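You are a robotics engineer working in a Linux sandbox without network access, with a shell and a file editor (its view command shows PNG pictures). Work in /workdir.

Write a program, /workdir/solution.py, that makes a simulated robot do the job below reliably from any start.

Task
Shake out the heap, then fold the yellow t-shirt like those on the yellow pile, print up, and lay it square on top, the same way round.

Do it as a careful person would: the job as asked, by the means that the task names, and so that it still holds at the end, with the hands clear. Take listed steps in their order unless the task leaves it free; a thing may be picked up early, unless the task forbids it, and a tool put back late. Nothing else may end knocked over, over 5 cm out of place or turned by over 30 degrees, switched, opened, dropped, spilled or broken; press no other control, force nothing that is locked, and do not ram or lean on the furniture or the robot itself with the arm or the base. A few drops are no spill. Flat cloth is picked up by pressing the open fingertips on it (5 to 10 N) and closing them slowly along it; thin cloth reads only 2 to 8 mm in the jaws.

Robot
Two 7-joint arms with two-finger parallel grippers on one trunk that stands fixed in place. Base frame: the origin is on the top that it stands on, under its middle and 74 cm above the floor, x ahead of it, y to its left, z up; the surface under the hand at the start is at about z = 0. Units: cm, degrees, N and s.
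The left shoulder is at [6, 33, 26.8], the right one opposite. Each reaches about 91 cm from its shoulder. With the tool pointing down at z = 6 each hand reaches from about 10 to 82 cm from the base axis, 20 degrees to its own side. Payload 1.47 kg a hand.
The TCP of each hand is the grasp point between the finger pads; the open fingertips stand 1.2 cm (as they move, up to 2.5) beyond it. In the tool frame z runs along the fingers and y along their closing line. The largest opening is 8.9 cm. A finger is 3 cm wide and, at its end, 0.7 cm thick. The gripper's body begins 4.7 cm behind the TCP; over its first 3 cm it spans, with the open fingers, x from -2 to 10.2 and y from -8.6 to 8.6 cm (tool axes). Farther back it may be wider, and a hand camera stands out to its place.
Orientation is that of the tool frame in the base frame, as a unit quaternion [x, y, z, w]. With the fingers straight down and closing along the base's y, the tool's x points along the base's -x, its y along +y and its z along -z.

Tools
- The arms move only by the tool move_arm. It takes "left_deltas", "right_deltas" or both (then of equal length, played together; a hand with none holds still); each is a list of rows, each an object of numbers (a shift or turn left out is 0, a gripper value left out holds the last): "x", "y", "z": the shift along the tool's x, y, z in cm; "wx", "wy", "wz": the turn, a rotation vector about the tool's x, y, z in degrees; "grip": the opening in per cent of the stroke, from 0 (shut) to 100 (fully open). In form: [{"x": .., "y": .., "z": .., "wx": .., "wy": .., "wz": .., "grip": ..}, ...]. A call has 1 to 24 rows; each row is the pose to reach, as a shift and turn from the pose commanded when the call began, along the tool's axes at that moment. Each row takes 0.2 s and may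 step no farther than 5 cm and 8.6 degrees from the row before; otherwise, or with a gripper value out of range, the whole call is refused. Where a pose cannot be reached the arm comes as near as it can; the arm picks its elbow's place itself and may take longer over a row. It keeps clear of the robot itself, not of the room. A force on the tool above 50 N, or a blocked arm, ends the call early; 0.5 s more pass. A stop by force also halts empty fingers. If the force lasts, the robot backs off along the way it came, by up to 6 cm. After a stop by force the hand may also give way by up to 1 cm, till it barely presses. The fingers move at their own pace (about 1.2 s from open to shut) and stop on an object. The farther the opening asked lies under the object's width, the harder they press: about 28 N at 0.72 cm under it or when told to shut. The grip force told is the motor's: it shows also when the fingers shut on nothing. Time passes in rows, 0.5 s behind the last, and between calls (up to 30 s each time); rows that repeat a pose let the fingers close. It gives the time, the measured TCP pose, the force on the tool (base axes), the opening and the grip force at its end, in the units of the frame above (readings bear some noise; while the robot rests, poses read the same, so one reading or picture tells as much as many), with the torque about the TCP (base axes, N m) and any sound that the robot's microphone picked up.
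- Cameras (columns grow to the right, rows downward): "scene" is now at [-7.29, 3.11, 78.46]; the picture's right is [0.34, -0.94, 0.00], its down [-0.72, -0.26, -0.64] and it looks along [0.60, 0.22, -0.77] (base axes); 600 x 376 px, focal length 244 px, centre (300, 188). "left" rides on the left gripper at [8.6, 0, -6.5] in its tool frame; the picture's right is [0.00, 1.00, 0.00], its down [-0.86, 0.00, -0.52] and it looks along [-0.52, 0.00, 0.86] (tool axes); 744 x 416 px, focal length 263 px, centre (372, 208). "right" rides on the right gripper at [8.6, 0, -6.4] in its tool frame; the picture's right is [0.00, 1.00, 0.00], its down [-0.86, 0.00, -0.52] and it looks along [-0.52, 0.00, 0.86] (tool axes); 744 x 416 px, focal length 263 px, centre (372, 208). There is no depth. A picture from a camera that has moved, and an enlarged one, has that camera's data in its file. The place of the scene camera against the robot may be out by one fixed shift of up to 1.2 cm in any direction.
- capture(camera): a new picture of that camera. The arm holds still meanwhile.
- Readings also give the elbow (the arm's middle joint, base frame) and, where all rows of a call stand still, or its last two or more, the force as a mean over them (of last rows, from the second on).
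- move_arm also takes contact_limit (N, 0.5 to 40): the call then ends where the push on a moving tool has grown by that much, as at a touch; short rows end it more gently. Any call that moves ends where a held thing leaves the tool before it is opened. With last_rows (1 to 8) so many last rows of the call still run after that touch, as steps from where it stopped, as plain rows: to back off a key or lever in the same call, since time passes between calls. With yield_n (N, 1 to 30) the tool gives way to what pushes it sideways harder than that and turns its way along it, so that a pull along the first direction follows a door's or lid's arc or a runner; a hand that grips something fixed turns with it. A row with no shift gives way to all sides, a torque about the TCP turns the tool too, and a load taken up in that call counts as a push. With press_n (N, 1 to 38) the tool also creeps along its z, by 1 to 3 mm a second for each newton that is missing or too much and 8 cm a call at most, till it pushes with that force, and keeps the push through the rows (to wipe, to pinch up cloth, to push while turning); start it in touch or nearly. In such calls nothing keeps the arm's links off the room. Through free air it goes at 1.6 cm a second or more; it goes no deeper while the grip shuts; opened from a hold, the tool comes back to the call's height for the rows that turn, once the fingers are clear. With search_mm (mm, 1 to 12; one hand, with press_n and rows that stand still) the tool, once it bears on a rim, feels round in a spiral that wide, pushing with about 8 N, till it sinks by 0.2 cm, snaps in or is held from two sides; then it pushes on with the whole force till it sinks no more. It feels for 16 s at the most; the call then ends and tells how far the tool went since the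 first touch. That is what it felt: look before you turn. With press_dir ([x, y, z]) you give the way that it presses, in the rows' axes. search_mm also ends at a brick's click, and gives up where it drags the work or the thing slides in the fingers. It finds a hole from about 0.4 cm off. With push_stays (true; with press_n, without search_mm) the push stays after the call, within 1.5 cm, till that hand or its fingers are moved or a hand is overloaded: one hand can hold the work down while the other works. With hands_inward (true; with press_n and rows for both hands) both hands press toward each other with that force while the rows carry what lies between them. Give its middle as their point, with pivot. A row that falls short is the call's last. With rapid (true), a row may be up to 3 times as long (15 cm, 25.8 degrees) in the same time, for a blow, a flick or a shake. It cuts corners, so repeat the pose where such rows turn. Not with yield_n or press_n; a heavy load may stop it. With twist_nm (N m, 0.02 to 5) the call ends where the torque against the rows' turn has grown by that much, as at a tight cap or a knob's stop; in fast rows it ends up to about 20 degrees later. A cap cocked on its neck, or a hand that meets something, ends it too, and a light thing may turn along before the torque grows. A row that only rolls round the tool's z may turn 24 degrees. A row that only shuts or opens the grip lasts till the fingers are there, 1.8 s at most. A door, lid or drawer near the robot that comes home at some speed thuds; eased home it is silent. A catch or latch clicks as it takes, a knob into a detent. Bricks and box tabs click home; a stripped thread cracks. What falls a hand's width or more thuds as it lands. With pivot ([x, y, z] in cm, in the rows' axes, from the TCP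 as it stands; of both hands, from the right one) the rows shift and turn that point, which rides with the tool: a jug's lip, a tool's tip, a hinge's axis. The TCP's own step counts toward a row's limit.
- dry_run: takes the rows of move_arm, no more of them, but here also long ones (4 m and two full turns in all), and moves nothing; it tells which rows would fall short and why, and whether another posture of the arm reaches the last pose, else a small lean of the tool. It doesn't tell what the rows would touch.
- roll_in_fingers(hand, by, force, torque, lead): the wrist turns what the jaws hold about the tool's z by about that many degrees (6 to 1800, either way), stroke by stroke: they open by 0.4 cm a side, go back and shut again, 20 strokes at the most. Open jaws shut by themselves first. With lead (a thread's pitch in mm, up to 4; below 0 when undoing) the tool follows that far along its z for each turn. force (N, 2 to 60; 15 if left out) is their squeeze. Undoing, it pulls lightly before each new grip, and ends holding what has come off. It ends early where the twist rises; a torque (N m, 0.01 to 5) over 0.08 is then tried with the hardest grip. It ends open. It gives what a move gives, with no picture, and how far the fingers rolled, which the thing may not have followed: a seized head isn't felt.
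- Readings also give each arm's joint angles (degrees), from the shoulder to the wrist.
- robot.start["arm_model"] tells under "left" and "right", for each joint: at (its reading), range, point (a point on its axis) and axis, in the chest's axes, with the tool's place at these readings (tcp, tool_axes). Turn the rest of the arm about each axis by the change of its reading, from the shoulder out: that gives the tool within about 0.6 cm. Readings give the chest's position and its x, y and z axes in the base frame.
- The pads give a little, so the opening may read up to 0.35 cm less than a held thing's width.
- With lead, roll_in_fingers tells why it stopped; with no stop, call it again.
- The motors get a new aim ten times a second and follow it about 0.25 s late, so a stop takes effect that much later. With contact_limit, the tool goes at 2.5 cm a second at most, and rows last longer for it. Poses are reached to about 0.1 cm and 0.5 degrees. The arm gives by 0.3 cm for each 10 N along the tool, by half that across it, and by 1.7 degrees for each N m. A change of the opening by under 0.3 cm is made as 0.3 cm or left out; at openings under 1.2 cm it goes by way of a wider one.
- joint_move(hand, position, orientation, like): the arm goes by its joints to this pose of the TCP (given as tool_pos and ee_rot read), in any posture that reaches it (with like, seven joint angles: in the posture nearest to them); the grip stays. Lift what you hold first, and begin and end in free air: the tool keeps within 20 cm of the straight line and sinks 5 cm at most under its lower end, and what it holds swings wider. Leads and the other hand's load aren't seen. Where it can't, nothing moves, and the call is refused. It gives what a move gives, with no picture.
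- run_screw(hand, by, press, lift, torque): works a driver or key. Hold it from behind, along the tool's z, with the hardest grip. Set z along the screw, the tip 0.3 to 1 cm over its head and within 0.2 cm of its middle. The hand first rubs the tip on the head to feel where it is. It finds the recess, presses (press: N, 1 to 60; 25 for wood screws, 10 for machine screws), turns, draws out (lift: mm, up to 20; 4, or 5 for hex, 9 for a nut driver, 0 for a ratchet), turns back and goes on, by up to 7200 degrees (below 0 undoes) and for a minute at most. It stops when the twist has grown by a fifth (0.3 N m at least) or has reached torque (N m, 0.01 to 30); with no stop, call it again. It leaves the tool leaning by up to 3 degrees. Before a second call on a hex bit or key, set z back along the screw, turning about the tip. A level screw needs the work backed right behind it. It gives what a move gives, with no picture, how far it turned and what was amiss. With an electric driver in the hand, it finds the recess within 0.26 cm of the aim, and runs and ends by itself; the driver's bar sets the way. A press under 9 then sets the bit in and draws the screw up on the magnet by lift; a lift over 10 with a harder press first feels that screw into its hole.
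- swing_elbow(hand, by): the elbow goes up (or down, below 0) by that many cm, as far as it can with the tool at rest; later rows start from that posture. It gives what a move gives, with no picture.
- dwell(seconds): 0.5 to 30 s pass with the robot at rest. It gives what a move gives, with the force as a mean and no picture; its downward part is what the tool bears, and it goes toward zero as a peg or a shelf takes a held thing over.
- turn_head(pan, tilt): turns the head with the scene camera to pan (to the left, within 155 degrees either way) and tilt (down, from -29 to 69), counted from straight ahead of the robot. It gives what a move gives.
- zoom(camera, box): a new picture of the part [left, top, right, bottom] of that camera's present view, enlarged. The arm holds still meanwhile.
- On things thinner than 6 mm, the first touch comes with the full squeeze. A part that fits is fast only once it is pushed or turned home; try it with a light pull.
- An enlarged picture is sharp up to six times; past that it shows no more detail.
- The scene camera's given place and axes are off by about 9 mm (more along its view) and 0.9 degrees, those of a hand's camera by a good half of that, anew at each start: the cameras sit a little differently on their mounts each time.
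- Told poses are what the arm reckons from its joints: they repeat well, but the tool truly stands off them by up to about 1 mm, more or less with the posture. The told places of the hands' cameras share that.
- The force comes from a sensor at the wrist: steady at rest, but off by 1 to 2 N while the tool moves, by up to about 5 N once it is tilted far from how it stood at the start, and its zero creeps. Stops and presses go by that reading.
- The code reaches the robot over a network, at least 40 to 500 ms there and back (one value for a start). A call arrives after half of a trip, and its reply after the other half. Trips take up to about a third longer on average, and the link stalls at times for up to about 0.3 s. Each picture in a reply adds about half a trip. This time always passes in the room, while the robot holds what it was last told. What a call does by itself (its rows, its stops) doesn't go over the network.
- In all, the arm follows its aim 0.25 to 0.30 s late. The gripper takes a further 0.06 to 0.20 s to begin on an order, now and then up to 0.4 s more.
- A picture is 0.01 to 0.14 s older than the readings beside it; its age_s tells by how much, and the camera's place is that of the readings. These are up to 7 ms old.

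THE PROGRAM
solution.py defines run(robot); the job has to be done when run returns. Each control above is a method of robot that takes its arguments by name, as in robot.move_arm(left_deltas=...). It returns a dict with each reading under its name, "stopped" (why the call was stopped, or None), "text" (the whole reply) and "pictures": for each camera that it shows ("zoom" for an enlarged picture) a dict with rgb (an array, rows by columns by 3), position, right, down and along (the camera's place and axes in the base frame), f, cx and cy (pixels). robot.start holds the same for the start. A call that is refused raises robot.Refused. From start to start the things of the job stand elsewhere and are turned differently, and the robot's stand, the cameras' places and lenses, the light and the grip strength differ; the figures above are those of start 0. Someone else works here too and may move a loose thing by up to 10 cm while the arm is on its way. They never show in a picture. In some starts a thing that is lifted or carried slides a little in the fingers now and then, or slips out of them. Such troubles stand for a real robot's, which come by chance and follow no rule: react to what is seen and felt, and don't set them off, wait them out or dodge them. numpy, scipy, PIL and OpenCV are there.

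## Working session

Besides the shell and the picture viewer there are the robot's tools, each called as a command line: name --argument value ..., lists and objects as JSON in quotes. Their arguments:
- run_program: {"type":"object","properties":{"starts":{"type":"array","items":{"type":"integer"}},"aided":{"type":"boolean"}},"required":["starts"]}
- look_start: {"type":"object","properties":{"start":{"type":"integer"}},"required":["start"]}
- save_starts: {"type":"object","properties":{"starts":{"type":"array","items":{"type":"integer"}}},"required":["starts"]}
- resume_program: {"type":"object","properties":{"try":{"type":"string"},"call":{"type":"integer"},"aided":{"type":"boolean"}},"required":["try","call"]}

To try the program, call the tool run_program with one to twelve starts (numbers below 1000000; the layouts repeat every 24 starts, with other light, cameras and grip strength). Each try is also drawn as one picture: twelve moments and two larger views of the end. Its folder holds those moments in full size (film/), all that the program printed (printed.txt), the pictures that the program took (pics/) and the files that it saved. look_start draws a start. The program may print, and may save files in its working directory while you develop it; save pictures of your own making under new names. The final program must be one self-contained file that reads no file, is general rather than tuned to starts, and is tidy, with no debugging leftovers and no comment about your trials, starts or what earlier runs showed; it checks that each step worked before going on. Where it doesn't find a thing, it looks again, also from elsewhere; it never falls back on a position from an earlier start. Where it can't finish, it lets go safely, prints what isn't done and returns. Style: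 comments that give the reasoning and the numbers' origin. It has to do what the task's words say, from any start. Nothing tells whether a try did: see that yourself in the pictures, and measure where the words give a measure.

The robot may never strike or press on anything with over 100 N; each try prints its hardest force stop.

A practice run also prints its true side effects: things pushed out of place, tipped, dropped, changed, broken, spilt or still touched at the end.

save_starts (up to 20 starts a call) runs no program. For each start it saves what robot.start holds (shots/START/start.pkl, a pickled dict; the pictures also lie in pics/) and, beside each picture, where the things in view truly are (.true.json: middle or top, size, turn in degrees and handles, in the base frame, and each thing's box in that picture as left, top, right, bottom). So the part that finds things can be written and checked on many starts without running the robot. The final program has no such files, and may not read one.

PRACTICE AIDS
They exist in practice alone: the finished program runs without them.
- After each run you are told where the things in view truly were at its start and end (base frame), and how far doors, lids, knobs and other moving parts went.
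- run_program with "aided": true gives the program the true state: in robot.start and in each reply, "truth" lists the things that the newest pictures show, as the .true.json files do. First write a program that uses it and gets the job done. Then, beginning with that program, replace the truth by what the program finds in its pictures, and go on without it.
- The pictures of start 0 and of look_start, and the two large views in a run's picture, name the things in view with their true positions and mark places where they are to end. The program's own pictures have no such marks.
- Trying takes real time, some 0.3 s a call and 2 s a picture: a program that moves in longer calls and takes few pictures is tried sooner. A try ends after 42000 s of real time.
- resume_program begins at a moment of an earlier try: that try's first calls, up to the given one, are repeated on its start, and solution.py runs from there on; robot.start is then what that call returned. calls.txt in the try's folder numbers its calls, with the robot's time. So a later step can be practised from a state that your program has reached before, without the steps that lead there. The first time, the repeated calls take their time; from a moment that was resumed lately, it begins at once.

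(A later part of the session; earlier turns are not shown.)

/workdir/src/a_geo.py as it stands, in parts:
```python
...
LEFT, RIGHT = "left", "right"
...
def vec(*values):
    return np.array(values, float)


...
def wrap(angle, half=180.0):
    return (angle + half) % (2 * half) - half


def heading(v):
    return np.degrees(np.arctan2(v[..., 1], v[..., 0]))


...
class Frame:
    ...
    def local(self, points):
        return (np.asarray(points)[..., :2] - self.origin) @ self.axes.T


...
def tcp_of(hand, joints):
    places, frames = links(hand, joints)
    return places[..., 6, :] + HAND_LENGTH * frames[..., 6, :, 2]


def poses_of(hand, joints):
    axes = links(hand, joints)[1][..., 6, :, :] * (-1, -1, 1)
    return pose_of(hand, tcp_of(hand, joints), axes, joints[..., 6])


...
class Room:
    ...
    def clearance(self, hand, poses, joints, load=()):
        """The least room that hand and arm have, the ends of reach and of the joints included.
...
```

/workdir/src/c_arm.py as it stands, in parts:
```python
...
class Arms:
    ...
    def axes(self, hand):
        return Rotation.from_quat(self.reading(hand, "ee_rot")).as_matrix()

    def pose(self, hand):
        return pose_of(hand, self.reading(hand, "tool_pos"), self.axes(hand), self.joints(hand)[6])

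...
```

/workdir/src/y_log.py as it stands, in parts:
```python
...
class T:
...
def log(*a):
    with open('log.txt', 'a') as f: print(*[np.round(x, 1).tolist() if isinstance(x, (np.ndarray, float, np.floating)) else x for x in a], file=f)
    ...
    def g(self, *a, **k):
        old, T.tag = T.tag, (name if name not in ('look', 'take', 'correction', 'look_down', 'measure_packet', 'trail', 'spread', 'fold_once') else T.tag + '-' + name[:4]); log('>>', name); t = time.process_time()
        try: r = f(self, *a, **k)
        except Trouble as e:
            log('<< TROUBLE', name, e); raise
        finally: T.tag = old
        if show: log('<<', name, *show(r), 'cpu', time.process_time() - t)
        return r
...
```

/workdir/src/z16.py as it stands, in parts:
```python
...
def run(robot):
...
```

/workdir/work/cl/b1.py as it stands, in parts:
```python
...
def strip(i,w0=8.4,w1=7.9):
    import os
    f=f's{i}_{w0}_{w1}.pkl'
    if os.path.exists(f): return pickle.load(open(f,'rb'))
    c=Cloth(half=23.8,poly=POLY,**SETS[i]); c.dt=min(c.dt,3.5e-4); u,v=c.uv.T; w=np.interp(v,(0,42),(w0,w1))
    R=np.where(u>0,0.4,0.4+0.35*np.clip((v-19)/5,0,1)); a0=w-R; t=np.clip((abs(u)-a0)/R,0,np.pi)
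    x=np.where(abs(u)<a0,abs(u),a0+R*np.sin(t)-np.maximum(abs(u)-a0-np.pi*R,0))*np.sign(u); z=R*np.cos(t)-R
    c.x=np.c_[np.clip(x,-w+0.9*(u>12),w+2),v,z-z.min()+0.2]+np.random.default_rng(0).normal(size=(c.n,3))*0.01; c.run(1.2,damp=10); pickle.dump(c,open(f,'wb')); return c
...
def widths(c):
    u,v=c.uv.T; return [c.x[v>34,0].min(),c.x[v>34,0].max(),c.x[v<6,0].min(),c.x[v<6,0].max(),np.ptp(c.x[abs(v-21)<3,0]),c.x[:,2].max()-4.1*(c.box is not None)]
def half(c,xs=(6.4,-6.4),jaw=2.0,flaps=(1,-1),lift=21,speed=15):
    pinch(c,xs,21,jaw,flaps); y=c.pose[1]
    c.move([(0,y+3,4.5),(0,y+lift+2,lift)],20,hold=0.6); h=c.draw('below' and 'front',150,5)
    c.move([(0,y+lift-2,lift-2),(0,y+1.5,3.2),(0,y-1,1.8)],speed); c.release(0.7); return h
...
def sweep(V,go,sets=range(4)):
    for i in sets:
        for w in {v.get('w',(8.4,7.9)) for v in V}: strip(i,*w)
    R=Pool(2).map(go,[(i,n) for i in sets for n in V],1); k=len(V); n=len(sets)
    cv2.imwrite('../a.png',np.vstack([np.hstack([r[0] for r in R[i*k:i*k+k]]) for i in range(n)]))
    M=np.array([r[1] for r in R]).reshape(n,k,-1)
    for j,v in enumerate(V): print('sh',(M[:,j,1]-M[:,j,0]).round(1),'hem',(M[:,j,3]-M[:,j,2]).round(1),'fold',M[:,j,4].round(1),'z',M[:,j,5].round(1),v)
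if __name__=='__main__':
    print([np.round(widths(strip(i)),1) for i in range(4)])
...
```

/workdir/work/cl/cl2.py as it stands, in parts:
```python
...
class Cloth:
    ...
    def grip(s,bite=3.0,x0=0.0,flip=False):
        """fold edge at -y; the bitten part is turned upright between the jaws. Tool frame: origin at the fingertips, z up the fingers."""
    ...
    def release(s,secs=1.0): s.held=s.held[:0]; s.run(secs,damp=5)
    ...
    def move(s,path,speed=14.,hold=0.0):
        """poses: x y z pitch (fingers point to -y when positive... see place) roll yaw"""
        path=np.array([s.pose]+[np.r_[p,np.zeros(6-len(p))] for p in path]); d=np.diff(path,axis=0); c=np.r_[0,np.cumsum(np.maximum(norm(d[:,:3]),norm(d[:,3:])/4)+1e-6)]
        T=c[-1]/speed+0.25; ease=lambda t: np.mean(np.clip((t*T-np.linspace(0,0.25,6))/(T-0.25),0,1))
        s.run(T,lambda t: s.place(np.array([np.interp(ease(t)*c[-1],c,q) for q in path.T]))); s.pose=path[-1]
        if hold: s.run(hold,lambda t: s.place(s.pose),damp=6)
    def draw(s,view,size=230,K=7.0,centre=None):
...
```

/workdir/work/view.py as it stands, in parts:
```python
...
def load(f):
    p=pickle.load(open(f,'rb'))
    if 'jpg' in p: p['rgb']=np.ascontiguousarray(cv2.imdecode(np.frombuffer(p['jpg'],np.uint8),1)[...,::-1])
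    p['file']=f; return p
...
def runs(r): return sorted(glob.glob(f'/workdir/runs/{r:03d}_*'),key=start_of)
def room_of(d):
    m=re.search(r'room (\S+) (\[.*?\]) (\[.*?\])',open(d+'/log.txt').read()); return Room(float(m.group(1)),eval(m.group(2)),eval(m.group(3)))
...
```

View /workdir/work/a.png

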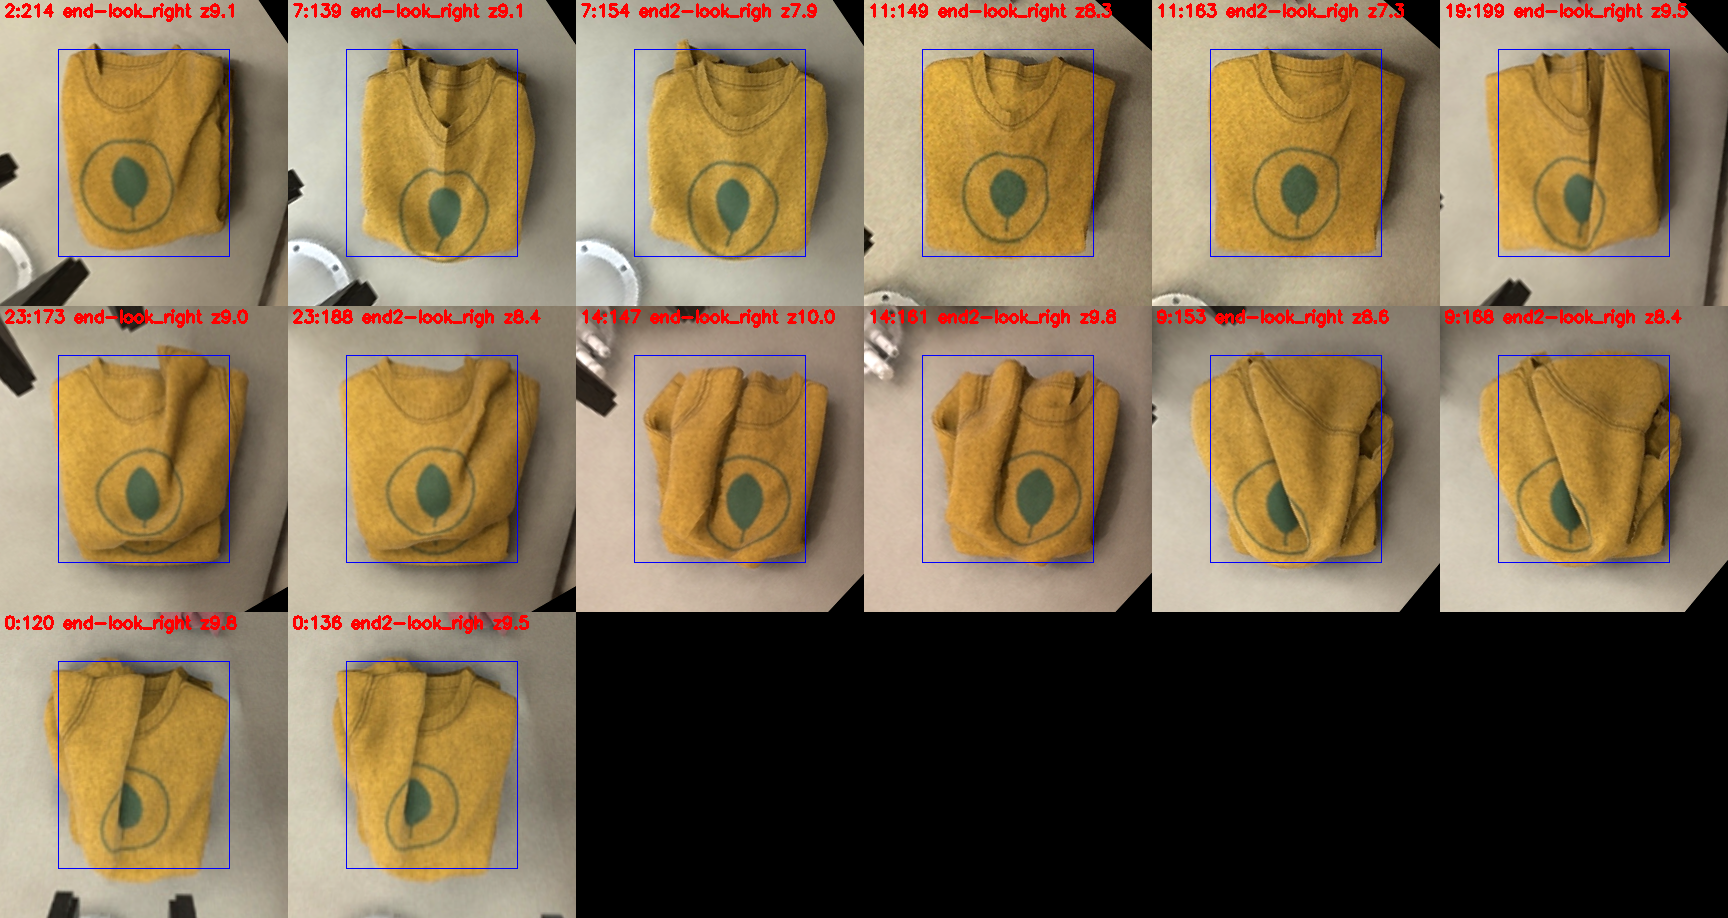

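```bash
cd /workdir; cat > work/t51.py <<'E'
exec(open('/workdir/work/view.py').read())
d='runs/016_start13'; room=room_of(d); np.set_printoptions(precision=1,suppress=True,linewidth=150)
a=vec(-63,-67,9,124,83,105,34); b=vec(61,14,0,107,116,14,-28); J=np.linspace(a,b,11)
print(np.c_[J,tcp_of(RIGHT,J),room.clearance(RIGHT,poses_of(RIGHT,J),J)])
print(tcp_of(RIGHT,vec(18,-10,2,96,58,56,28)))
import subprocess
print(subprocess.run("grep -c ' join ' runs/01[56]*/log.txt | tr '\\n' ' '; grep -h REFUSED runs/01[456]*/log.txt | sort | uniq -c; grep  STOPPED runs/01[456]*/log.txt | cut -c1-300",shell=True,capture_output=True,text=True).stdout)
# duration vs largest joint turn
rows=[]
for d in runs(16)+runs(15):
    last={}; t0=0
    for l in open(d+'/log.txt'):
        m=re.match(r'\[\d+ t=(\S+) r=\d+\] (\w+)',l)
        if not m: continue
        for h,j in re.findall(r'([LR]) \d+ \[[^\]]*\] w .*? j (\[[^\]]*\])',l):
            j=np.array(eval(j))
            if m[2]=='join' and h in last: like=np.array(eval(re.search(r"'like': (\[.*?\])",l)[1])); rows.append((abs(j-last[h]).max(),float(m[1])-t0,abs(j-like).max()))
            last[h]=j
        t0=float(m[1])
rows=np.array(rows); print(len(rows)); print(rows[np.argsort(rows[:,0])][::6].T); print(np.sort(rows[:,2])[-12:])
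E
python3 work/t51.py; grep -n "join " runs/016_start13/log.txt | tail -3 | cut -c1-300; tail -12 runs/016_start13/printed.txt
```

```text
[[-63.  -67.    9.  124.   83.  105.   34.   33.8 -19.3  62.1   3.4]
 [-50.6 -58.9   8.1 122.3  86.3  95.9  27.8  34.9 -19.6  66.1   7.8]
 [-38.2 -50.8   7.2 120.6  89.6  86.8  21.6  37.3 -19.8  68.8   8. ]
 [-25.8 -42.7   6.3 118.9  92.9  77.7  15.4  41.  -19.   69.9   8. ]
 [-13.4 -34.6   5.4 117.2  96.2  68.6   9.2  45.5 -16.6  69.    6.1]
 [ -1.  -26.5   4.5 115.5  99.5  59.5   3.   49.8 -12.2  66.2   1.4]
 [ 11.4 -18.4   3.6 113.8 102.8  50.4  -3.2  52.9  -5.6  61.5  -2. ]
 [ 23.8 -10.3   2.7 112.1 106.1  41.3  -9.4  53.9   2.4  55.1  -3.2]
 [ 36.2  -2.2   1.8 110.4 109.4  32.2 -15.6  52.1  11.   47.3  -1.7]
 [ 48.6   5.9   0.9 108.7 112.7  23.1 -21.8  47.2  19.   38.5   2.5]
 [ 61.   14.    0.  107.  116.   14.  -28.   39.7  25.2  29.2   3.7]]
[52.4 -1.4 59.5]
runs/015_start0/log.txt:0 runs/015_start10/log.txt:18 runs/015_start11/log.txt:5 runs/015_start14/log.txt:23 runs/015_start16/log.txt:5 runs/015_start19/log.txt:11 runs/015_start2/log.txt:17 runs/015_start21/log.txt:30 runs/015_start23/log.txt:22 runs/015_start6/log.txt:13 runs/015_start7/log.txt:7 runs/015_start9/log.txt:34 runs/016_start0/log.txt:3 runs/016_start1/log.txt:29 runs/016_start12/log.txt:22 runs/016_start13/log.txt:25 runs/016_start15/log.txt:36 runs/016_start17/log.txt:8 runs/016_start20/log.txt:8 runs/016_start22/log.txt:5 runs/016_start3/log.txt:35 runs/016_start4/log.txt:45 runs/016_start5/log.txt:8 runs/016_start8/log.txt:15       9 REFUSED joint_move Trouble('joint_move was refused: it found no way there; nothing moved')
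runs/014_start13/log.txt:[114 t=232.0 r=5320] move {'rapid': True} L 8 [12.4, 7.7, 20.4, -90.6, 0.2, -0.0] w 0.0 F [-0.5, 0.3, 0.3] el 1 c 6.3 j [71, -43, 5, 157, 3, 66, -18] R 8 [24.4, -15.5, 20.3, 14.2, -9.5, -2.7] w 0.2 F [0.1, 0.0, -0.6] el 0 c 7.7 j [39, -35, 1, 151, 5, 73, 24] STOPPED stopped 
runs/014_start8/log.txt:[192 t=302.6 r=6996] join {'like': [147, -50, 0, 151, -5, 99, 69]} R 0 [3.2, -18.3, 25.2, 95.2, 6.4, -11.6] w 0.5 F [-0.2, 0.1, -0.7] el 1 c 1.1 j [102, -58, 2, 154, -2, 96, 8] STOPPED stopped (right hand): the arm was blocked; the commanded pose is now the measured one
runs/015_start16/log.txt:[107 t=246.0 r=5304] move {'rapid': True} L 8 [19.1, 14.4, 23.4, -120.4, 9.3, 16.4] w 0.0 F [0.2, 0.0, -0.1] el 5 c 5.8 j [54, -42, 13, 150, -7, 82, -56] R 8 [20.0, -13.2, 23.4, 134.5, 6.9, -7.6] w 0.2 F [-0.4, 0.4, -0.3] el 3 c 7.9 j [55, -46, 7, 153, -5, 76, -73] STOPPED s
runs/016_start13/log.txt:[221 t=443.0 r=12002] join {'like': [61, 14, 0, 107, 116, 14, -28]} R 0 [52.4, -1.2, 59.4, -24.5, 22.3, 62.2] w 0.2 F [-1.2, 1.5, -2.1] el 0 c -2.6 j [18, -10, 2, 96, 58, 56, 28] STOPPED stopped (right hand): the force on the tool passed its limit at 264 N (the readings are 
runs/016_start20/log.txt:[73 t=154.5 r=5128] move {'rapid': True} L 7 [50.1, 7.7, 24.9, -159.9, -0.1, 0.8] w 0.0 F [0.3, 0.1, -0.5] el 0 c 7.8 j [25, 7, 5, 105, -1, 69, -129] R 7 [44.1, -31.2, 25.4, -140.3, -0.1, 0.1] w 0.4 F [0.5, -0.3, -0.4] el 1 c 7.5 j [9, -18, -6, 130, -2, 67, 145] STOPPED stop

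422
[[  7.   11.   16.   19.   25.   28.   31.   33.   35.   37.   38.   40.   42.   44.   46.   47.   49.   51.   52.   53.   54.   54.   55.   55.
   56.   56.   57.   58.   58.   59.   60.   62.   64.   66.   66.   68.   69.   71.   72.   73.   74.   75.   78.   80.   81.   83.   84.   85.
   87.   88.   88.   90.   90.   92.   97.   99.  104.  108.  114.  120.  122.  126.  130.  134.  138.  142.  146.  149.  154.  158.  164. ]
 [  1.8   1.    1.4   1.2   2.4   4.5   1.7   1.7   1.4   1.8   1.9   1.9   2.3   2.4   2.5   1.7   4.    2.7   2.2   2.    3.4   2.2  10.2   2.5
    3.    4.2   6.4   2.1   9.9   4.8   5.4   2.    2.2   2.8   3.4   2.1   2.2   2.5   5.4   2.4   2.3   2.8   2.6   2.6   2.6   5.2   2.6   5.1
    2.7   3.6   2.9   4.3   3.1   3.5   3.2   3.7   3.3   3.8   4.2   3.4   4.6   6.2   4.6   3.6   4.3   4.3   7.9   3.9   5.4   6.    7.1]
 [  5.    1.    2.    3.    3.    3.    0.    1.    0.    4.    1.    2.    1.    1.    6.    1.    6.    1.    4.    0.    2.    4.    4.    0.
    5.    4.    3.    0.    4.    5.    0.    1.    0.    0.    2.    4.    2.    1.    1.    0.    0.    1.    1.    0.    0.    2.    0.    1.
    0.    2.    0.    4.    4.   19.    1.    1.    1.    3.    0.    1.    0.    5.    0.    3.    0.    0.    4.    2.    1.    8.    3. ]]
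[ 6.  6.  6.  6.  6.  6.  8.  8.  8. 16. 19. 58.]
340:[199 t=399.6 r=10745] join {'like': [-27, -75, 7, 162, 70, 70, 27]} R 0 [35.5, -23.3, 40.9, -61.4, 49.3, 45.1] w 0.7 F [0.6, 1.1, -0.2] el 8 c 5.5 j [-25, -75, 6, 162, 69, 69, 27] 
341:[200 t=402.7 r=10844] join {'like': [-90, -28, 0, 153, 64, 86, -27]} R 0 [27.7, -57.9, 28.1, -86.7, 65.0, 14.4] w 0.7 F [0.0, 1.2, 0.0] el 0 c 2.8 j [-87, -28, -3, 153, 63, 85, -27] 
369:[221 t=443.0 r=12002] join {'like': [61, 14, 0, 107, 116, 14, -28]} R 0 [52.4, -1.2, 59.4, -24.5, 22.3, 62.2] w 0.2 F [-1.2, 1.5, -2.1] el 0 c -2.6 j [18, -10, 2, 96, 58, 56, 28] STOPPED stopped (right hand): the force on the tool passed its limit at 264 N (the readings are from after the stop);
T4.1 T4.1 X T4.1 P4.6 X
failed: RuntimeError('a move was stopped: stopped (right hand): the force on the tool passed its limit at 26
heap sleeves hem side side across
```

```bash
cd /workdir/work/cl; cat > b2.py <<'E'
from b1 import *
import os
Z=4.1
def packet(i,w,xs):
    f=f'k{i}_{w}_{xs}.pkl'
    if os.path.exists(f): return pickle.load(open(f,'rb'))
    c=strip(i,w,w); half(c,(xs,-xs),3.0); pickle.dump(c,open(f,'wb')); return c
def go(a):
    i,v=a; g=v.get; c=packet(i,g('w',8.1),g('xs',5.0)); bite=g('bite',3.5); w0=widths(c); c.grip(bite); y=c.pose[1]; D=22.5-bite; E=-11.5+bite; p_up,p=-g('up',0),-g('lean',0); over=g('over',2)
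    c.move([(0,y+.5,4,p_up),(0,y+4,11,p_up),(0,y+12,20,p_up),(0,y+16,D+9,p_up)],20,hold=0.3); c.move([(0,y+16,D+9,p)],20,hold=0.6); h=c.draw('below',150,5)
    c.box=(np.array([0,0.]),np.array([9.45,11.45])); c.x[:,1]+=E+D+over-c.pose[1]; c.pose[1]=E+D+over; pe=max(p,-45); low=g('low',0.7)
    way=[(0,E+D+over,Z+D,p),(0,E+.5*D,Z+low*D-over/4,p),(0,E+2.5,7.9,pe),(0,E,5.6,pe)]
    if over>5: way=[(0,E+D+over,Z+D-2,p),(0,E+D+over-8,Z+low*D-2,p),(0,E+over,Z+3.5,pe),(0,E+1,Z+2.5,pe),(0,E,5.6,pe)]
    c.move(way,g('speed',12)); c.release(0.7); im=c.draw('top',150,5)
    cv2.putText(im,' '.join(f'{k[:2]}{v}' for k,v in v.items()),(2,12),0,0.33,(0,0,255)); return np.vstack([im,h[35:115]]),np.array(widths(c))
def mk(a): packet(*a)
if __name__=='__main__':
    Pool(2).map(mk,[(i,w,5.0) for i in range(4) for w in (8.1,7.6)],1)
    print([np.round(widths(packet(i,8.1,5.0)),1).tolist() for i in range(4)])
    sweep([dict(),dict(lean=55),dict(up=45,lean=45),dict(up=25,lean=45),dict(over=8),dict(lean=55,over=8),dict(up=45,lean=45,over=8),dict(w=7.6),dict(w=7.6,lean=55),dict(w=7.6,up=45,lean=45),dict(w=7.6,lean=55,over=8)],go)
E
sed -i "s/for w in {v.get('w',(8.4,7.9)) for v in V}: strip(i,\*w)/pass/" b1.py; time python3 b2.py
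```

```text
[[-7.9, 8.3, -9.6, 9.3, 16.2, 3.5], [-8.5, 8.6, -9.8, 8.4, 17.1, 3.3], [-8.6, 8.3, -10.4, 10.0, 16.4, 3.9], [-8.8, 9.9, -9.5, 9.1, 16.8, 3.7]]
sh [15.8 16.2 19.  13.6] hem [15.4  9.5 11.9 13.3] fold [15.3 15.6 13.4 17.6] z [4.2 5.2 4.3 5.3] {}
sh [13.8 17.3 20.8 13. ] hem [11.1  9.9 12.4 10.9] fold [13.4 12.9 13.2 15.1] z [4.3 4.7 4.1 5.5] {'lean': 55}
sh [15.1 16.4 19.6 18.5] hem [11.   7.   9.1 17.8] fold [11.6 15.3 13.6 17.1] z [5.  5.8 4.8 4.4] {'up': 45, 'lean': 45}
sh [15.8 19.2 18.5 16.3] hem [12.5 14.9 11.3 12.8] fold [14.1 16.6 12.7 13.9] z [3.8 4.2 5.3 4.9] {'up': 25, 'lean': 45}
sh [15.7 11.3 20.1 15.7] hem [18.3  8.1 12.9 15.3] fold [16.2 15.8 12.7 17.3] z [3.9 5.5 5.1 4.7] {'over': 8}
sh [15.5 18.4 20.6 13.9] hem [13.9  8.6 10.2 10. ] fold [16.4 16.9 12.7 16.3] z [3.6 5.  4.  4.5] {'lean': 55, 'over': 8}
sh [15.2 20.3 21.1 17.1] hem [12.6 12.3 10.5 16. ] fold [14.7 16.  13.5 16.1] z [4.1 4.7 3.8 3.7] {'up': 45, 'lean': 45, 'over': 8}
sh [15.6 17.1 16.4 18. ] hem [12.6 17.5 15.4 15.5] fold [15.9 16.4 17.  14.6] z [4.1 4.1 4.4 4.2] {'w': 7.6}
sh [16.4 13.8 16.2 15.6] hem [11.4 16.1 11.5 17.8] fold [16.8 16.6 17.  15.5] z [3.6 4.7 3.5 3.7] {'w': 7.6, 'lean': 55}
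sh [16.5 16.3 15.9 17.2] hem [13.3 17.1 15.2 12.1] fold [16.9 16.6 16.9 15.2] z [3.4 2.8 3.3 4.8] {'w': 7.6, 'up': 45, 'lean': 45}
sh [16.5 17.2 17.1 18.2] hem [15.6 17.2 14.5 15.5] fold [16.7 16.7 17.2 15.7] z [3.3 2.8 3.6 3.2] {'w': 7.6, 'lean': 55, 'over': 8}
real	4m9.031s
user	8m2.847s
sys	0m0.957s
```

View /workdir/work/a.png

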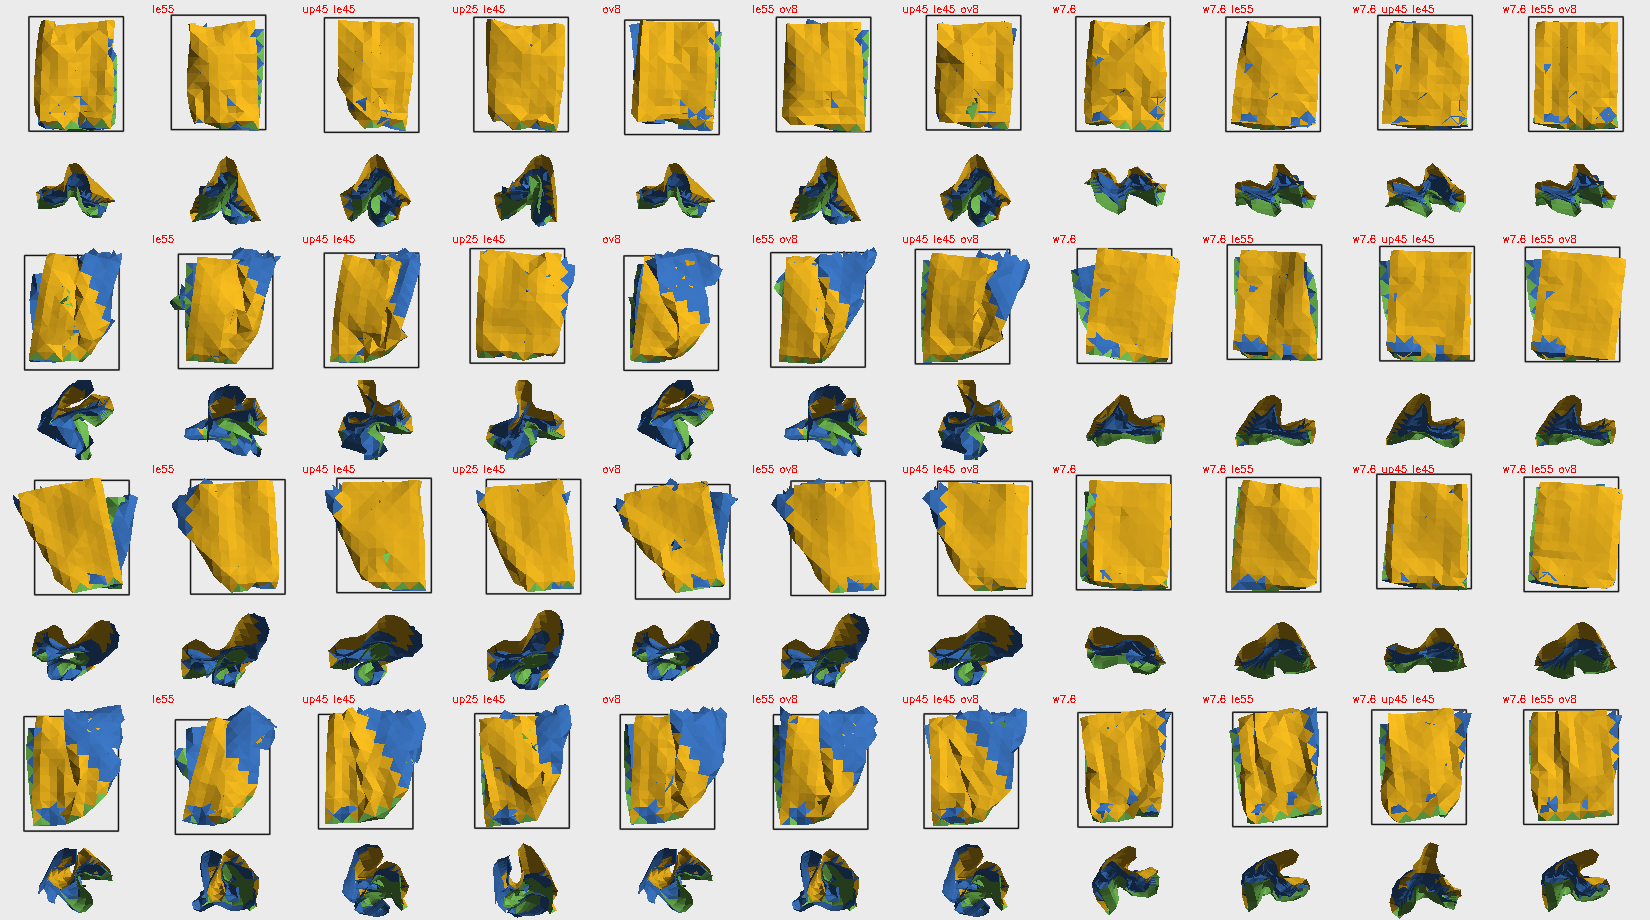

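```bash
cd /workdir; cat >> work/t49.py <<'E'
    print('      yaw off',[int(wrap(g[h][0][3]-a-90,90)) for h in sorted('LR',key=lambda h: fr.local(end[h][0])[0])],'lean',[np.round(g[h][0][4:]@fr.axes.T).tolist() for h in sorted('LR',key=lambda h: fr.local(end[h][0])[0])],'dy',np.round([fr.local(end[h][0])[1] for h in 'LR'],1), 'hand line', int(wrap(heading(g['L'][0][:2]-g['R'][0][:2])-a-90,90)))
E
python3 work/t49.py | cut -c1-150; cat work/mock.py; cat work/all.sh work/build.sh
```

```text
0 L x-6.5 tip20 z3.2 F7.5 w0.5/0.4 sh 10.7 | R x6.5 tip0 z2.8 F7.1 w0.4/0.4 sh 8.4 own [[-4.2, 17.1], [4.7, 12.9], [4.4, 13.9], [0.6, 13.0]] [-1.7 20.
      yaw off [0, 14] lean [[20.0, -0.0], [-0.0, -0.0]] dy [ 0.1 -0.1] hand line 1
1 L x-6.3 tip11 z3.0 F5.4 w0.5/0.4 sh 9.4 | R x6.3 tip11 z3.1 F4.5 w0.6/0.4 sh 12.0 own [[-5.6, 17.9], [8.8, 15.5], [5.1, 12.4], [4.1, 14.7]] [ 2.1 19
      yaw off [0, 14] lean [[11.0, -0.0], [-11.0, -2.0]] dy [ 0.1 -0.1] hand line 0
3 L x-6.6 tip20 z3.0 F7.3 w0.4/0.4 sh 11.2 | R x6.6 tip10 z3.0 F8.6 w0.5/0.4 sh 10.1 own [[-6.9, 16.7], [8.2, 17.3], [1.9, 10.0], [1.9, 13.6]] [ 0.2 2
      yaw off [0, 0] lean [[20.0, 0.0], [-10.0, -0.0]] dy [-0.  0.] hand line 0
4 L x-6.7 tip20 z3.2 F5.5 w0.4/0.4 sh 10.9 | R x6.7 tip20 z3.1 F6.1 w0.6/0.6 sh 9.9 own [[-7.0, 20.5], [5.8, 17.3], [5.6, 10.6], [-0.7, 14.0]] [-1.5 1
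      yaw off [15, 0] lean [[19.0, 5.0], [-20.0, -1.0]] dy [ 0.1 -0.1] hand line 0
5 R x-6.0 tip10 z3.1 F6.1 w0.4/0.4 sh 9.3 | L x6.0 tip20 z3.2 F6.4 w0.6/0.6 sh 13.3 own [[-6.2, 16.0], [13.2, 15.0], [-3.5, 12.0], [4.6, 11.8]] [ 1.5 
      yaw off [0, -15] lean [[10.0, -1.0], [-20.0, 5.0]] dy [-0.1  0.1] hand line 0
8 L x-6.9 tip10 z2.9 F5.1 w0.6/0.5 sh 9.0 | R x6.9 tip10 z2.9 F7.5 w0.6/0.5 sh 12.7 own [[-4.5, 17.9], [9.9, 18.3], [2.6, 13.4], [1.6, 12.1]] [ 1.6 18
      yaw off [0, 0] lean [[10.0, -0.0], [-10.0, 0.0]] dy [ 0. -0.] hand line 0
12 L x-6.0 tip20 z3.1 F5.6 w0.6/0.6 sh 10.2 | R x6.0 tip10 z3.0 F6.2 w0.5/0.4 sh 12.8 own [[-5.9, 17.0], [12.0, 13.3], [0.3, 14.7], [0.9, 16.5]] [ 1.1
      yaw off [0, 0] lean [[20.0, 0.0], [-10.0, 0.0]] dy [-0.1  0.1] hand line 0
13 L x-6.1 tip10 z3.0 F5.0 w0.6/0.5 sh 7.4 | R x6.1 tip11 z3.2 F7.2 w0.5/0.5 sh 14.1 own [[-2.5, 19.6], [11.6, 15.3], [7.9, 10.3], [6.4, 12.3]] [ 1.  
      yaw off [17, -13] lean [[10.0, 2.0], [-11.0, 3.0]] dy [ 1.1 -1.1] hand line -2
15 R x-6.1 tip10 z3.1 F7.6 w0.5/0.5 sh 11.4 | L x6.1 tip10 z3.1 F6.2 w0.4/0.4 sh 8.6 own [[-4.1, 17.3], [2.3, 14.2], [4.5, 11.5], [0.7, 14.9]] [-1.2 2
      yaw off [-14, -14] lean [[10.0, -3.0], [-10.0, 3.0]] dy [ 0.1 -0.1] hand line 2
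17 L x-6.8 tip20 z3.0 F7.2 w0.4/0.4 sh 12.9 | R x6.8 tip10 z2.9 F9.0 w0.6/0.6 sh 9.6 own [[-11.5, 17.2], [4.7, 17.3], [3.3, 13.2], [-3.8, 13.6]] [-2.1
      yaw off [1, -13] lean [[20.0, 1.0], [-10.0, 2.0]] dy [-0.1  0.1] hand line 0
20 L x-6.2 tip20 z3.2 F5.9 w0.6/0.6 sh 9.6 | R x6.2 tip10 z3.0 F7.3 w0.5/0.4 sh 11.5 own [[-5.6, 17.2], [9.3, 16.9], [1.2, 12.4], [0.7, 14.2]] [ 2.3 1
      yaw off [14, 14] lean [[20.0, 5.0], [-10.0, -2.0]] dy [ 0. -0.] hand line 0
22 L x-6.4 tip10 z3.1 F7.0 w0.5/0.4 sh 11.3 | R x6.4 tip20 z3.2 F7.1 w0.6/0.6 sh 11.0 own [[-5.5, 14.9], [7.4, 11.9], [-1.2, 13.3], [2.7, 16.4]] [-1.5
      yaw off [0, -14] lean [[10.0, -0.0], [-20.0, 5.0]] dy [-0.  0.] hand line 0
11 L x-6.7 tip20 z3.2 F8.3 w0.5/0.4 sh 8.8 | R x6.7 tip11 z3.1 F6.5 w0.5/0.5 sh 11.9 own [[-3.9, 17.4], [5.9, 17.0], [-0.0, 13.6], [3.2, 14.6]] [ 1.3 
      yaw off [0, 0] lean [[20.0, 0.0], [-11.0, 0.0]] dy [-0.  0.] hand line 0
19 L x-6.4 tip10 z3.0 F5.9 w0.6/0.6 sh 10.1 | R x6.4 tip11 z3.1 F5.9 w0.4/0.4 sh 11.8 own [[-4.2, 16.8], [9.6, 17.0], [0.9, 15.9], [2.9, 15.0]] [ 0.4 
      yaw off [0, 14] lean [[10.0, -0.0], [-11.0, -2.0]] dy [ 0.1 -0.1] hand line 0
21 L x-7.5 tip10 z2.9 F7.4 w0.5/0.5 sh 11.3 | R x7.5 tip0 z2.9 F7.6 w0.4/0.4 sh 12.8 own [[-5.1, 17.7], [11.1, 16.8], [2.2, 14.6], [-0.2, 13.6]] [ 0.9
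      yaw off [0, -15] lean [[10.0, 0.0], [-0.0, 0.0]] dy [-0.  0.] hand line 0
23 L x-6.9 tip10 z3.0 F6.7 w0.5/0.4 sh 12.4 | R x6.9 tip10 z3.0 F5.7 w0.5/0.4 sh 9.8 own [[-5.9, 18.4], [6.8, 15.9], [0.4, 15.9], [1.3, 14.5]] [-1.9 1
      yaw off [0, 0] lean [[10.0, 0.0], [-10.0, 0.0]] dy [ 0.1 -0.1] hand line -1
"""Kinematic stand-in with a scripted cloth, to find crashes and planning dead ends."""
import sys, os, pickle, time, shutil, numpy as np, cv2
from scipy.spatial.transform import Rotation as Rot
PILES={0:(35,-41,0),1:(-30,-38,-60),2:(28,-48,10),3:(-27,-42,-20),4:(-20,-38,-45),5:(30,-55,0),6:(-32,-41,-55),7:(22,-55,10),8:(-21,-40,-20),9:(-25,-37,-45),10:(-22,-38,-40),11:(32,-48,0),
12:(-25,-35,-40),13:(16,-56,0),14:(-24,-35,-45),15:(-28,-42,-70),16:(12,-58,0),17:(12,-54,-15),18:(25,-64,0),19:(30,-55,0),20:(22,-56,0),21:(-26,-45,-35),22:(31,-50,-20),23:(-34,-41,-35)}
PILES.update({0:(34.1,-38.3,1),1:(-31.4,-39.1,-59),12:(-23.5,-36.6,-37),13:(19,-55.4,-10),15:(-27.7,-41.2,-76),17:(14.4,-61.2,-14),18:(26.1,-59.9,3),22:(32.2,-58.7,-24),3:(-26.8,-44.1,-26),4:(-18.6,-39.1,-44),5:(32.6,-60.4,16),8:(-19.8,-39.2,-30)})
PILES.update({6:(-30.3,-41.2,-58),9:(-24,-37.3,-49),10:(-20.7,-38.9,-47),14:(-24.3,-34.5,-46),21:(-26.8,-44.2,-46),23:(-31.8,-40,-30),16:(11.4,-56.7,-5),2:(30,-48,10),7:(22,-55,0),11:(32,-48,5),19:(30,-60,10),20:(24,-58,0)})
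PINK={0:(58,-46),2:(58,-43),5:(58,-56),7:(54,-52),11:(58,-44),13:(45,-50),16:(45,-50),17:(47,-54),18:(60,-58),19:(60,-55),20:(55,-52),22:(58,-50)}
def al(a): return np.array([np.cos(np.radians(a)),np.sin(np.radians(a))])
def W(o,a,P): P=np.array(P,float); return o+P[...,:1]*al(a-90)+P[...,1:]*al(a)
def hd(v): return np.degrees(np.arctan2(v[1],v[0]))
HALF=[(15,0),(15,22),(16.5,23.5),(22,31),(14,39),(5,42)]
TEE=HALF+[(-x,y) for x,y in HALF[::-1]]
def circ(c,r): return np.array([c+r*al(a) for a in range(0,360,20)])
class Refused(Exception): pass
class Mock:
    Refused=Refused
    def __init__(s,start,seed=0):
        s.rng=np.random.default_rng(seed+start); s.start=dict(pickle.load(open(f'/workdir/shots/{start}/start.pkl','rb'))); d=s.start
        s.p={h:np.array(d[h+'_tool_pos'],float) for h in('left','right')}; s.R={h:Rot.from_quat(d[h+'_ee_rot']).as_matrix() for h in s.p}
        s.q={h:np.array(d[h+'_joint angles'])*M.JOINT_SENSE[h] for h in s.p}; s.room=M.find_room(list(d['pictures'].values())); s.worst=(99,''); s.fz={h:0 for h in s.p}; s.swings=0
        s.w={h:8.9 for h in s.p}; s.held={h:False for h in s.p}; s.clock=0; s.pan,s.tilt=d['head pan, tilt']; s.f=d['pictures']['scene']['f']; s.vel={h:np.array([1.,0]) for h in s.p}
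        c=np.array(M.HEAPS[start]); a=s.rng.uniform(0,360); s.pile=PILES[start]; s.pink=np.array(PINK.get(start,(-2,-62)),float)
        s.set(c,a,[(11,0),(6,6),(4,11),(-5,8),(-10,6),(-9,-5),(0,-11),(7,-7)],None); s.stage=0; s.maxstep=0; s.tr=[]
        d['truth']=s.truth()
    def set(s,o,a,poly,green,corners=None,neck=(0,0),z=0.5):
        s.o,s.a,s.z=o,a,z; s.poly=W(o,a,poly); s.green=None if green is None else W(o,a,green)
        s.corners=W(o,a,corners if corners is not None else [(1,1),(2,2),(3,3),(4,1)]); s.neck=W(o,a,neck)
    def truth(s):
        return [dict(name='yellow t-shirt',centre=[*s.o,1],own_corners=[[*c,0.1] for c in s.corners.round(1).tolist()],neck=[*s.neck.round(1).tolist(),0.1],lies_open=0,top_z=round(s.rng.uniform(3,5),1),corners=[[*c,0.1] for c in s.corners.round(1).tolist()]),dict(name='folded yellow t-shirt',centre=[*s.pile[:2],3.1],yaw=s.pile[2]-90)]
    def reply(s,**k):
        r=dict(stopped=None,text='',clock=round(s.clock,1),pictures={},truth=s.truth())
        both=all(s.held.values()); v=s.p['left']-s.p['right']; pull=max(np.linalg.norm(v)-getattr(s,'taut',99),0)*0.8 if both else 0
        for h in s.p:
            r.update({h+'_tool_pos':s.p[h].round(2).tolist(),h+'_ee_rot':Rot.from_matrix(s.R[h]).as_quat().round(3).tolist(),h+'_force':(v/np.linalg.norm(v)*pull*(-1 if h=='left' else 1)).round(1).tolist()[:2]+[s.fz[h]],
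                      h+'_gripper_width':0.35 if s.held[h] else round(s.w[h],2),h+'_elbow':M.links(h,s.q[h])[0][3].tolist(),h+'_joint angles':(s.q[h]*M.JOINT_SENSE[h]).round(1).tolist()})
        r.update(k); return r
    def move_arm(s,left_deltas=None,right_deltas=None,rapid=False,press_n=None,press_dir=None):
        was=dict(s.held); n=0; rel={}
        for h,rows in (('left',left_deltas),('right',right_deltas)):
            if not rows: continue
            if not 1<=len(rows)<=24 or (n and n!=len(rows)): raise Refused('rows')
            n=len(rows); p0,R0=s.p[h].copy(),s.R[h].copy()
            for r in rows:
                assert all(type(v) is float for v in r.values()),r
                p=p0+R0@[r.get(c,0) for c in 'xyz']; R=R0@Rot.from_rotvec([r.get('w'+c,0) for c in 'xyz'],degrees=True).as_matrix()
                m=3 if rapid else 1; turn=np.degrees(Rot.from_matrix(s.R[h].T@R).magnitude())
                if np.linalg.norm(p-s.p[h])>5*m-0.1 or turn>8.6*m-0.1: raise Refused(f'step {np.linalg.norm(p-s.p[h])} {turn}')
                if np.linalg.norm((p-s.p[h])[:2])>1: s.vel[h]=(p-s.p[h])[:2]
                P0,P1=M.pose_of(h,s.p[h],s.R[h],s.q[h][6]),M.pose_of(h,p,R,s.q[h][6]); P1[3]=P0[3]+M.wrap(P1[3]-P0[3]); s.q[h]=M.joints_along(h,P0+np.array([[.33],[.67],[1]])*(P1-P0),s.q[h])[-1]
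                s.worst=min(s.worst,(round(float(s.room.clearance(h,P1,s.q[h])),1),f'{h} {M.T.tag} {M.T.n+1}')); s.fz[h]=7 if press_n else 0
                s.p[h],s.R[h]=p,R
                assert p[2]+2.5*R[2,2]>-0.9,('too low',p)
                if 'grip' in r:
                    if not 0<=r['grip']<=100: raise Refused('grip')
                    s.w[h]=r['grip']*0.089
                    if r['grip']>10 and s.held[h]: s.held[h]=False; rel[h]=p
            if press_n: s.p[h][2]=min(s.p[h][2]-0.1,2.7+s.z*(s.z>3)) if abs(s.R[h][2,1])<0.05 else s.p[h][2]-0.1; s.held[h]=s.w[h]<0.1; s.taut=np.linalg.norm(s.p['left']-s.p['right']); s.taut+=s.rng.uniform(0,5 if s.taut>33 else 1); s.lifted=False
            if s.held[h] and s.p[h][2]>40: s.lifted=True
        s.clock+=0.2*n+0.6+(1.2 if press_n else 0)
        one=[h for h in s.p if s.held[h]]
        if len(one)==1 and s.stage<2 and s.lifted and s.p[one[0]][2]<14:
            s.lifted=False; h=one[0]; s.set(s.p[h][:2].copy(),hd(-s.vel[h]),[(0,0),(8,20),(7,34),(s.rng.uniform(-5,5),s.rng.uniform(38,46)),(-8,30)],None)
        if len(rel)==2:
            tag=M.T.tag; o=(rel['left']+rel['right'])[:2]/2; a=hd(-s.vel['left']-s.vel['right'])+s.rng.normal(0,2); k=s.rng.choice([-1,1])
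            TEE=np.r_[M.HALF_PATTERN,M.HALF_PATTERN[::-1]*(-1,1)]
            if tag.startswith(('shake_out','by_diag')):
                A,B=M.HEM_CORNER*(k,1),M.SLEEVE_TIP*(-k,1); f=M.Frame((A+B)/2,hd(B-A)+90); L=f.local(M.PATTERN.points); L[:,1]=abs(L[:,1]); L[:,0]*=s.rng.choice([-1,1])
                im=np.zeros((400,400),np.uint8); im[tuple(np.round(L*4+200).astype(int).T)]=1; im=cv2.morphologyEx(im,cv2.MORPH_CLOSE,np.ones((3,3),np.uint8))
                c=max(cv2.findContours(im,0,1)[0],key=len)[::3,0,::-1]; s.up=s.rng.random()<0.5
                s.set(o,a,(c-200)/4,L[np.argmin(np.linalg.norm(M.PATTERN.points-M.PRINT_MIDDLE,axis=1))] if s.up else None); s.stage=3
            elif tag.startswith('by_sleeves'): s.set(o+31.5*al(a)+s.rng.normal(0,0.7,2),a+180,np.minimum(TEE,(99,33)),None); s.up=s.rng.random()<0.6
            elif tag.startswith('by_hem'): s.set(o-1.5*al(a)+s.rng.normal(0,0.7,2),a,TEE,(0,29) if s.up else None); s.stage=4; s.up=True
            elif tag.startswith('fold'):
                s.stage+=1
                if s.stage==5: s.set(s.o,s.a,np.minimum(TEE,(8.4,99)),(0,29))
                if s.stage==6: s.set(s.o,s.a,np.clip(TEE,(-8.4,-99),(8.4,99)),(0,29))
                if s.stage==7: s.set(s.o,s.a,[(9.3,21),(9.3,43),(-9.3,43),(-9.3,21)],(0,28.5),z=1.5)
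        if len(rel)==1 and s.stage>=6 and M.T.tag.startswith('move_packet'):
            p=list(rel.values())[0][:2]
            if np.linalg.norm(p-s.pile[:2])<18: s.home=(s.o,s.a); s.set(np.array(s.pile[:2],float),s.pile[2],[(9.5,10.5),(-9.5,10.5),(-9.5,-10.5),(9.5,-10.5)],(0,-3.5),z=6)
            elif s.z>3: s.set(*s.home,[(9.3,21),(9.3,43),(-9.3,43),(-9.3,21)],(0,28.5),z=1.5)
        if len(rel)==1 and M.T.tag.startswith('set_down'): s.set(list(rel.values())[0][:2],0,[(11,0),(6,6),(4,11),(-5,8),(-10,6),(-9,-5),(0,-11),(7,-7)],None); s.stage=0
        return s.reply()
    def turn_head(s,pan,tilt):
        if abs(pan)>155 or not -29<=tilt<=69: raise Refused('head')
        s.pan,s.tilt=pan,tilt; s.clock+=1.3; return s.reply()
    def dry_run(s,**k): return {}
    def dwell(s,seconds): s.clock+=seconds; return s.reply()
    def swing_elbow(s,hand,by):
        P=M.pose_of(hand,s.p[hand],s.R[hand],s.q[hand][6]); q=s.q[hand]
        for _ in range(150):
            c=M.approach(hand,q+2*np.r_[np.eye(7)[[0,2]],-np.eye(7)[[0,2]]],np.tile(P,(4,1)),3); c=c[((c>M.JOINT_RANGE[0]+3)&(c<M.JOINT_RANGE[1]-3)).all(1)]
            if not len(c): break
            z=M.links(hand,c)[0][:,3,2]
            if z.max()<M.links(hand,q)[0][3,2]+1e-3: break
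            q=c[z.argmax()]
        s.q[hand]=q; s.clock+=1.5; s.swings+=1; return s.reply()
    def joint_move(s,hand,position,orientation,like):
        q=np.array(like)*M.JOINT_SENSE[hand]; Q=s.q[hand]+np.linspace(0,1,9)[:,None]*(q-s.q[hand]); pl,fr=M.links(hand,Q); tcp=pl[:,6]+M.HAND_LENGTH*fr[:,6,:,2]
        s.worst=min(s.worst,(round(float((s.room.gaps(M.balls_of(hand,Q))-M.RADII).min()),1),f'{hand} jm {M.T.n+1}')); s.maxstep=max(s.maxstep,round(float(np.linalg.norm(tcp-np.linspace(tcp[0],tcp[-1],9),axis=1).max()),1))
        assert np.linalg.norm(tcp[-1]-position)<1.5,(tcp[-1],position); s.clock+=0.8+abs(q-s.q[hand]).max()/60; s.q[hand]=q; s.p[hand]=np.array(position); s.R[hand]=Rot.from_quat(orientation).as_matrix(); s.swings+=1; return s.reply()
    def cam(s,c):
        if c=='scene':
            a=np.r_[al(s.pan)*np.cos(np.radians(s.tilt)),-np.sin(np.radians(s.tilt))]; r=np.r_[al(s.pan-90),0]
            return dict(position=np.r_[-7.7*al(s.pan),78],right=r,down=np.cross(a,r),along=a,f=s.f,cx=300,cy=188),(600,376)
        R=s.R[c]; return dict(position=s.p[c]+R@[8.6,0,-6.5],right=R@[0,1,0],down=R@[-.857,0,-.515],along=R@[-.515,0,.857],f=263,cx=372,cy=208),(744,416)
    def draw(s,p,size):
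        im=np.full((size[1],size[0],3),(125,125,118),np.uint8); u,v=np.meshgrid(np.arange(size[0])+.5,np.arange(size[1])+.5); uv=np.dstack([u,v]); im[s.room.inside(M.unproject(p,uv,0))<0]=(140,125,105); o=np.array(s.pile[:2],float); a=s.pile[2]
        for P,z,col in [(circ(s.pink,8),1,(150,70,90)),(W(o,a,[(9.5,10.5),(-9.5,10.5),(-9.5,-10.5),(9.5,-10.5)]),4.1,(170,125,30)),(circ(W(o,a,(0,-3.5)),2.5),4.1,(50,85,55)),(s.poly,s.z,(170,125,30))]+([] if s.green is None else [(circ(s.green,2.5),s.z,(50,85,55))]):
            D=M.resample(P,0.5); D=np.c_[D,np.full(len(D),z)]; ok=(D-p['position'])@p['along']>3
            if ok.sum()>3: cv2.fillPoly(im,[np.round((M.project(p,D[ok]).clip(-5000,5000)-.5)*16).astype(np.int32)],col,shift=4)
        return dict(p,rgb=im)
    def capture(s,camera): s.clock+=0.15; return s.reply(pictures={camera:s.draw(*s.cam(camera))})
    def zoom(s,camera,box):
        p,size=s.cam(camera); assert all(type(b) is int for b in box); k=min(size[0]/(box[2]-box[0]),size[1]/(box[3]-box[1])); c=np.array([box[0]+box[2],box[1]+box[3]])/2
        p.update(f=p['f']*k,cx=(p['cx']-c[0])*k+size[0]/2,cy=(p['cy']-c[1])*k+size[1]/2); return s.reply(pictures={'zoom':s.draw(p,size)})
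if __name__=='__main__':
    import importlib.util
    for start in map(int,sys.argv[1:]):
        d=f'/tmp/mock/{start}'; shutil.rmtree(d,ignore_errors=True); os.makedirs(d); os.chdir(d)
        spec=importlib.util.spec_from_file_location('sol','/workdir/solution.py'); M=importlib.util.module_from_spec(spec); spec.loader.exec_module(M)
        t=time.time(); m=Mock(start); print('---',start); M.run(m)
        print('   clock',round(m.clock),'cpu',round(time.time()-t),'swings',m.swings,'dev',m.maxstep,'worst',m.worst)
#!/bin/bash
cd /workdir; export OMP_NUM_THREADS=1
python3 work/mock.py $(seq 0 11) > /tmp/m1.txt 2>&1 &  python3 work/mock.py $(seq 12 23) > /tmp/m2.txt 2>&1; wait
cat /tmp/m1.txt /tmp/m2.txt | grep -v "at call" | cut -c1-160 | tr '\n' '|' | sed 's/---/\n/g'
#!/bin/bash
# usage: build.sh [extra files...]
cd /workdir; cat src/a_geo.py src/b_see.py src/b_see2.py src/c_arm.py src/d_job.py "$@" > solution.py; python3 -m py_compile solution.py
```

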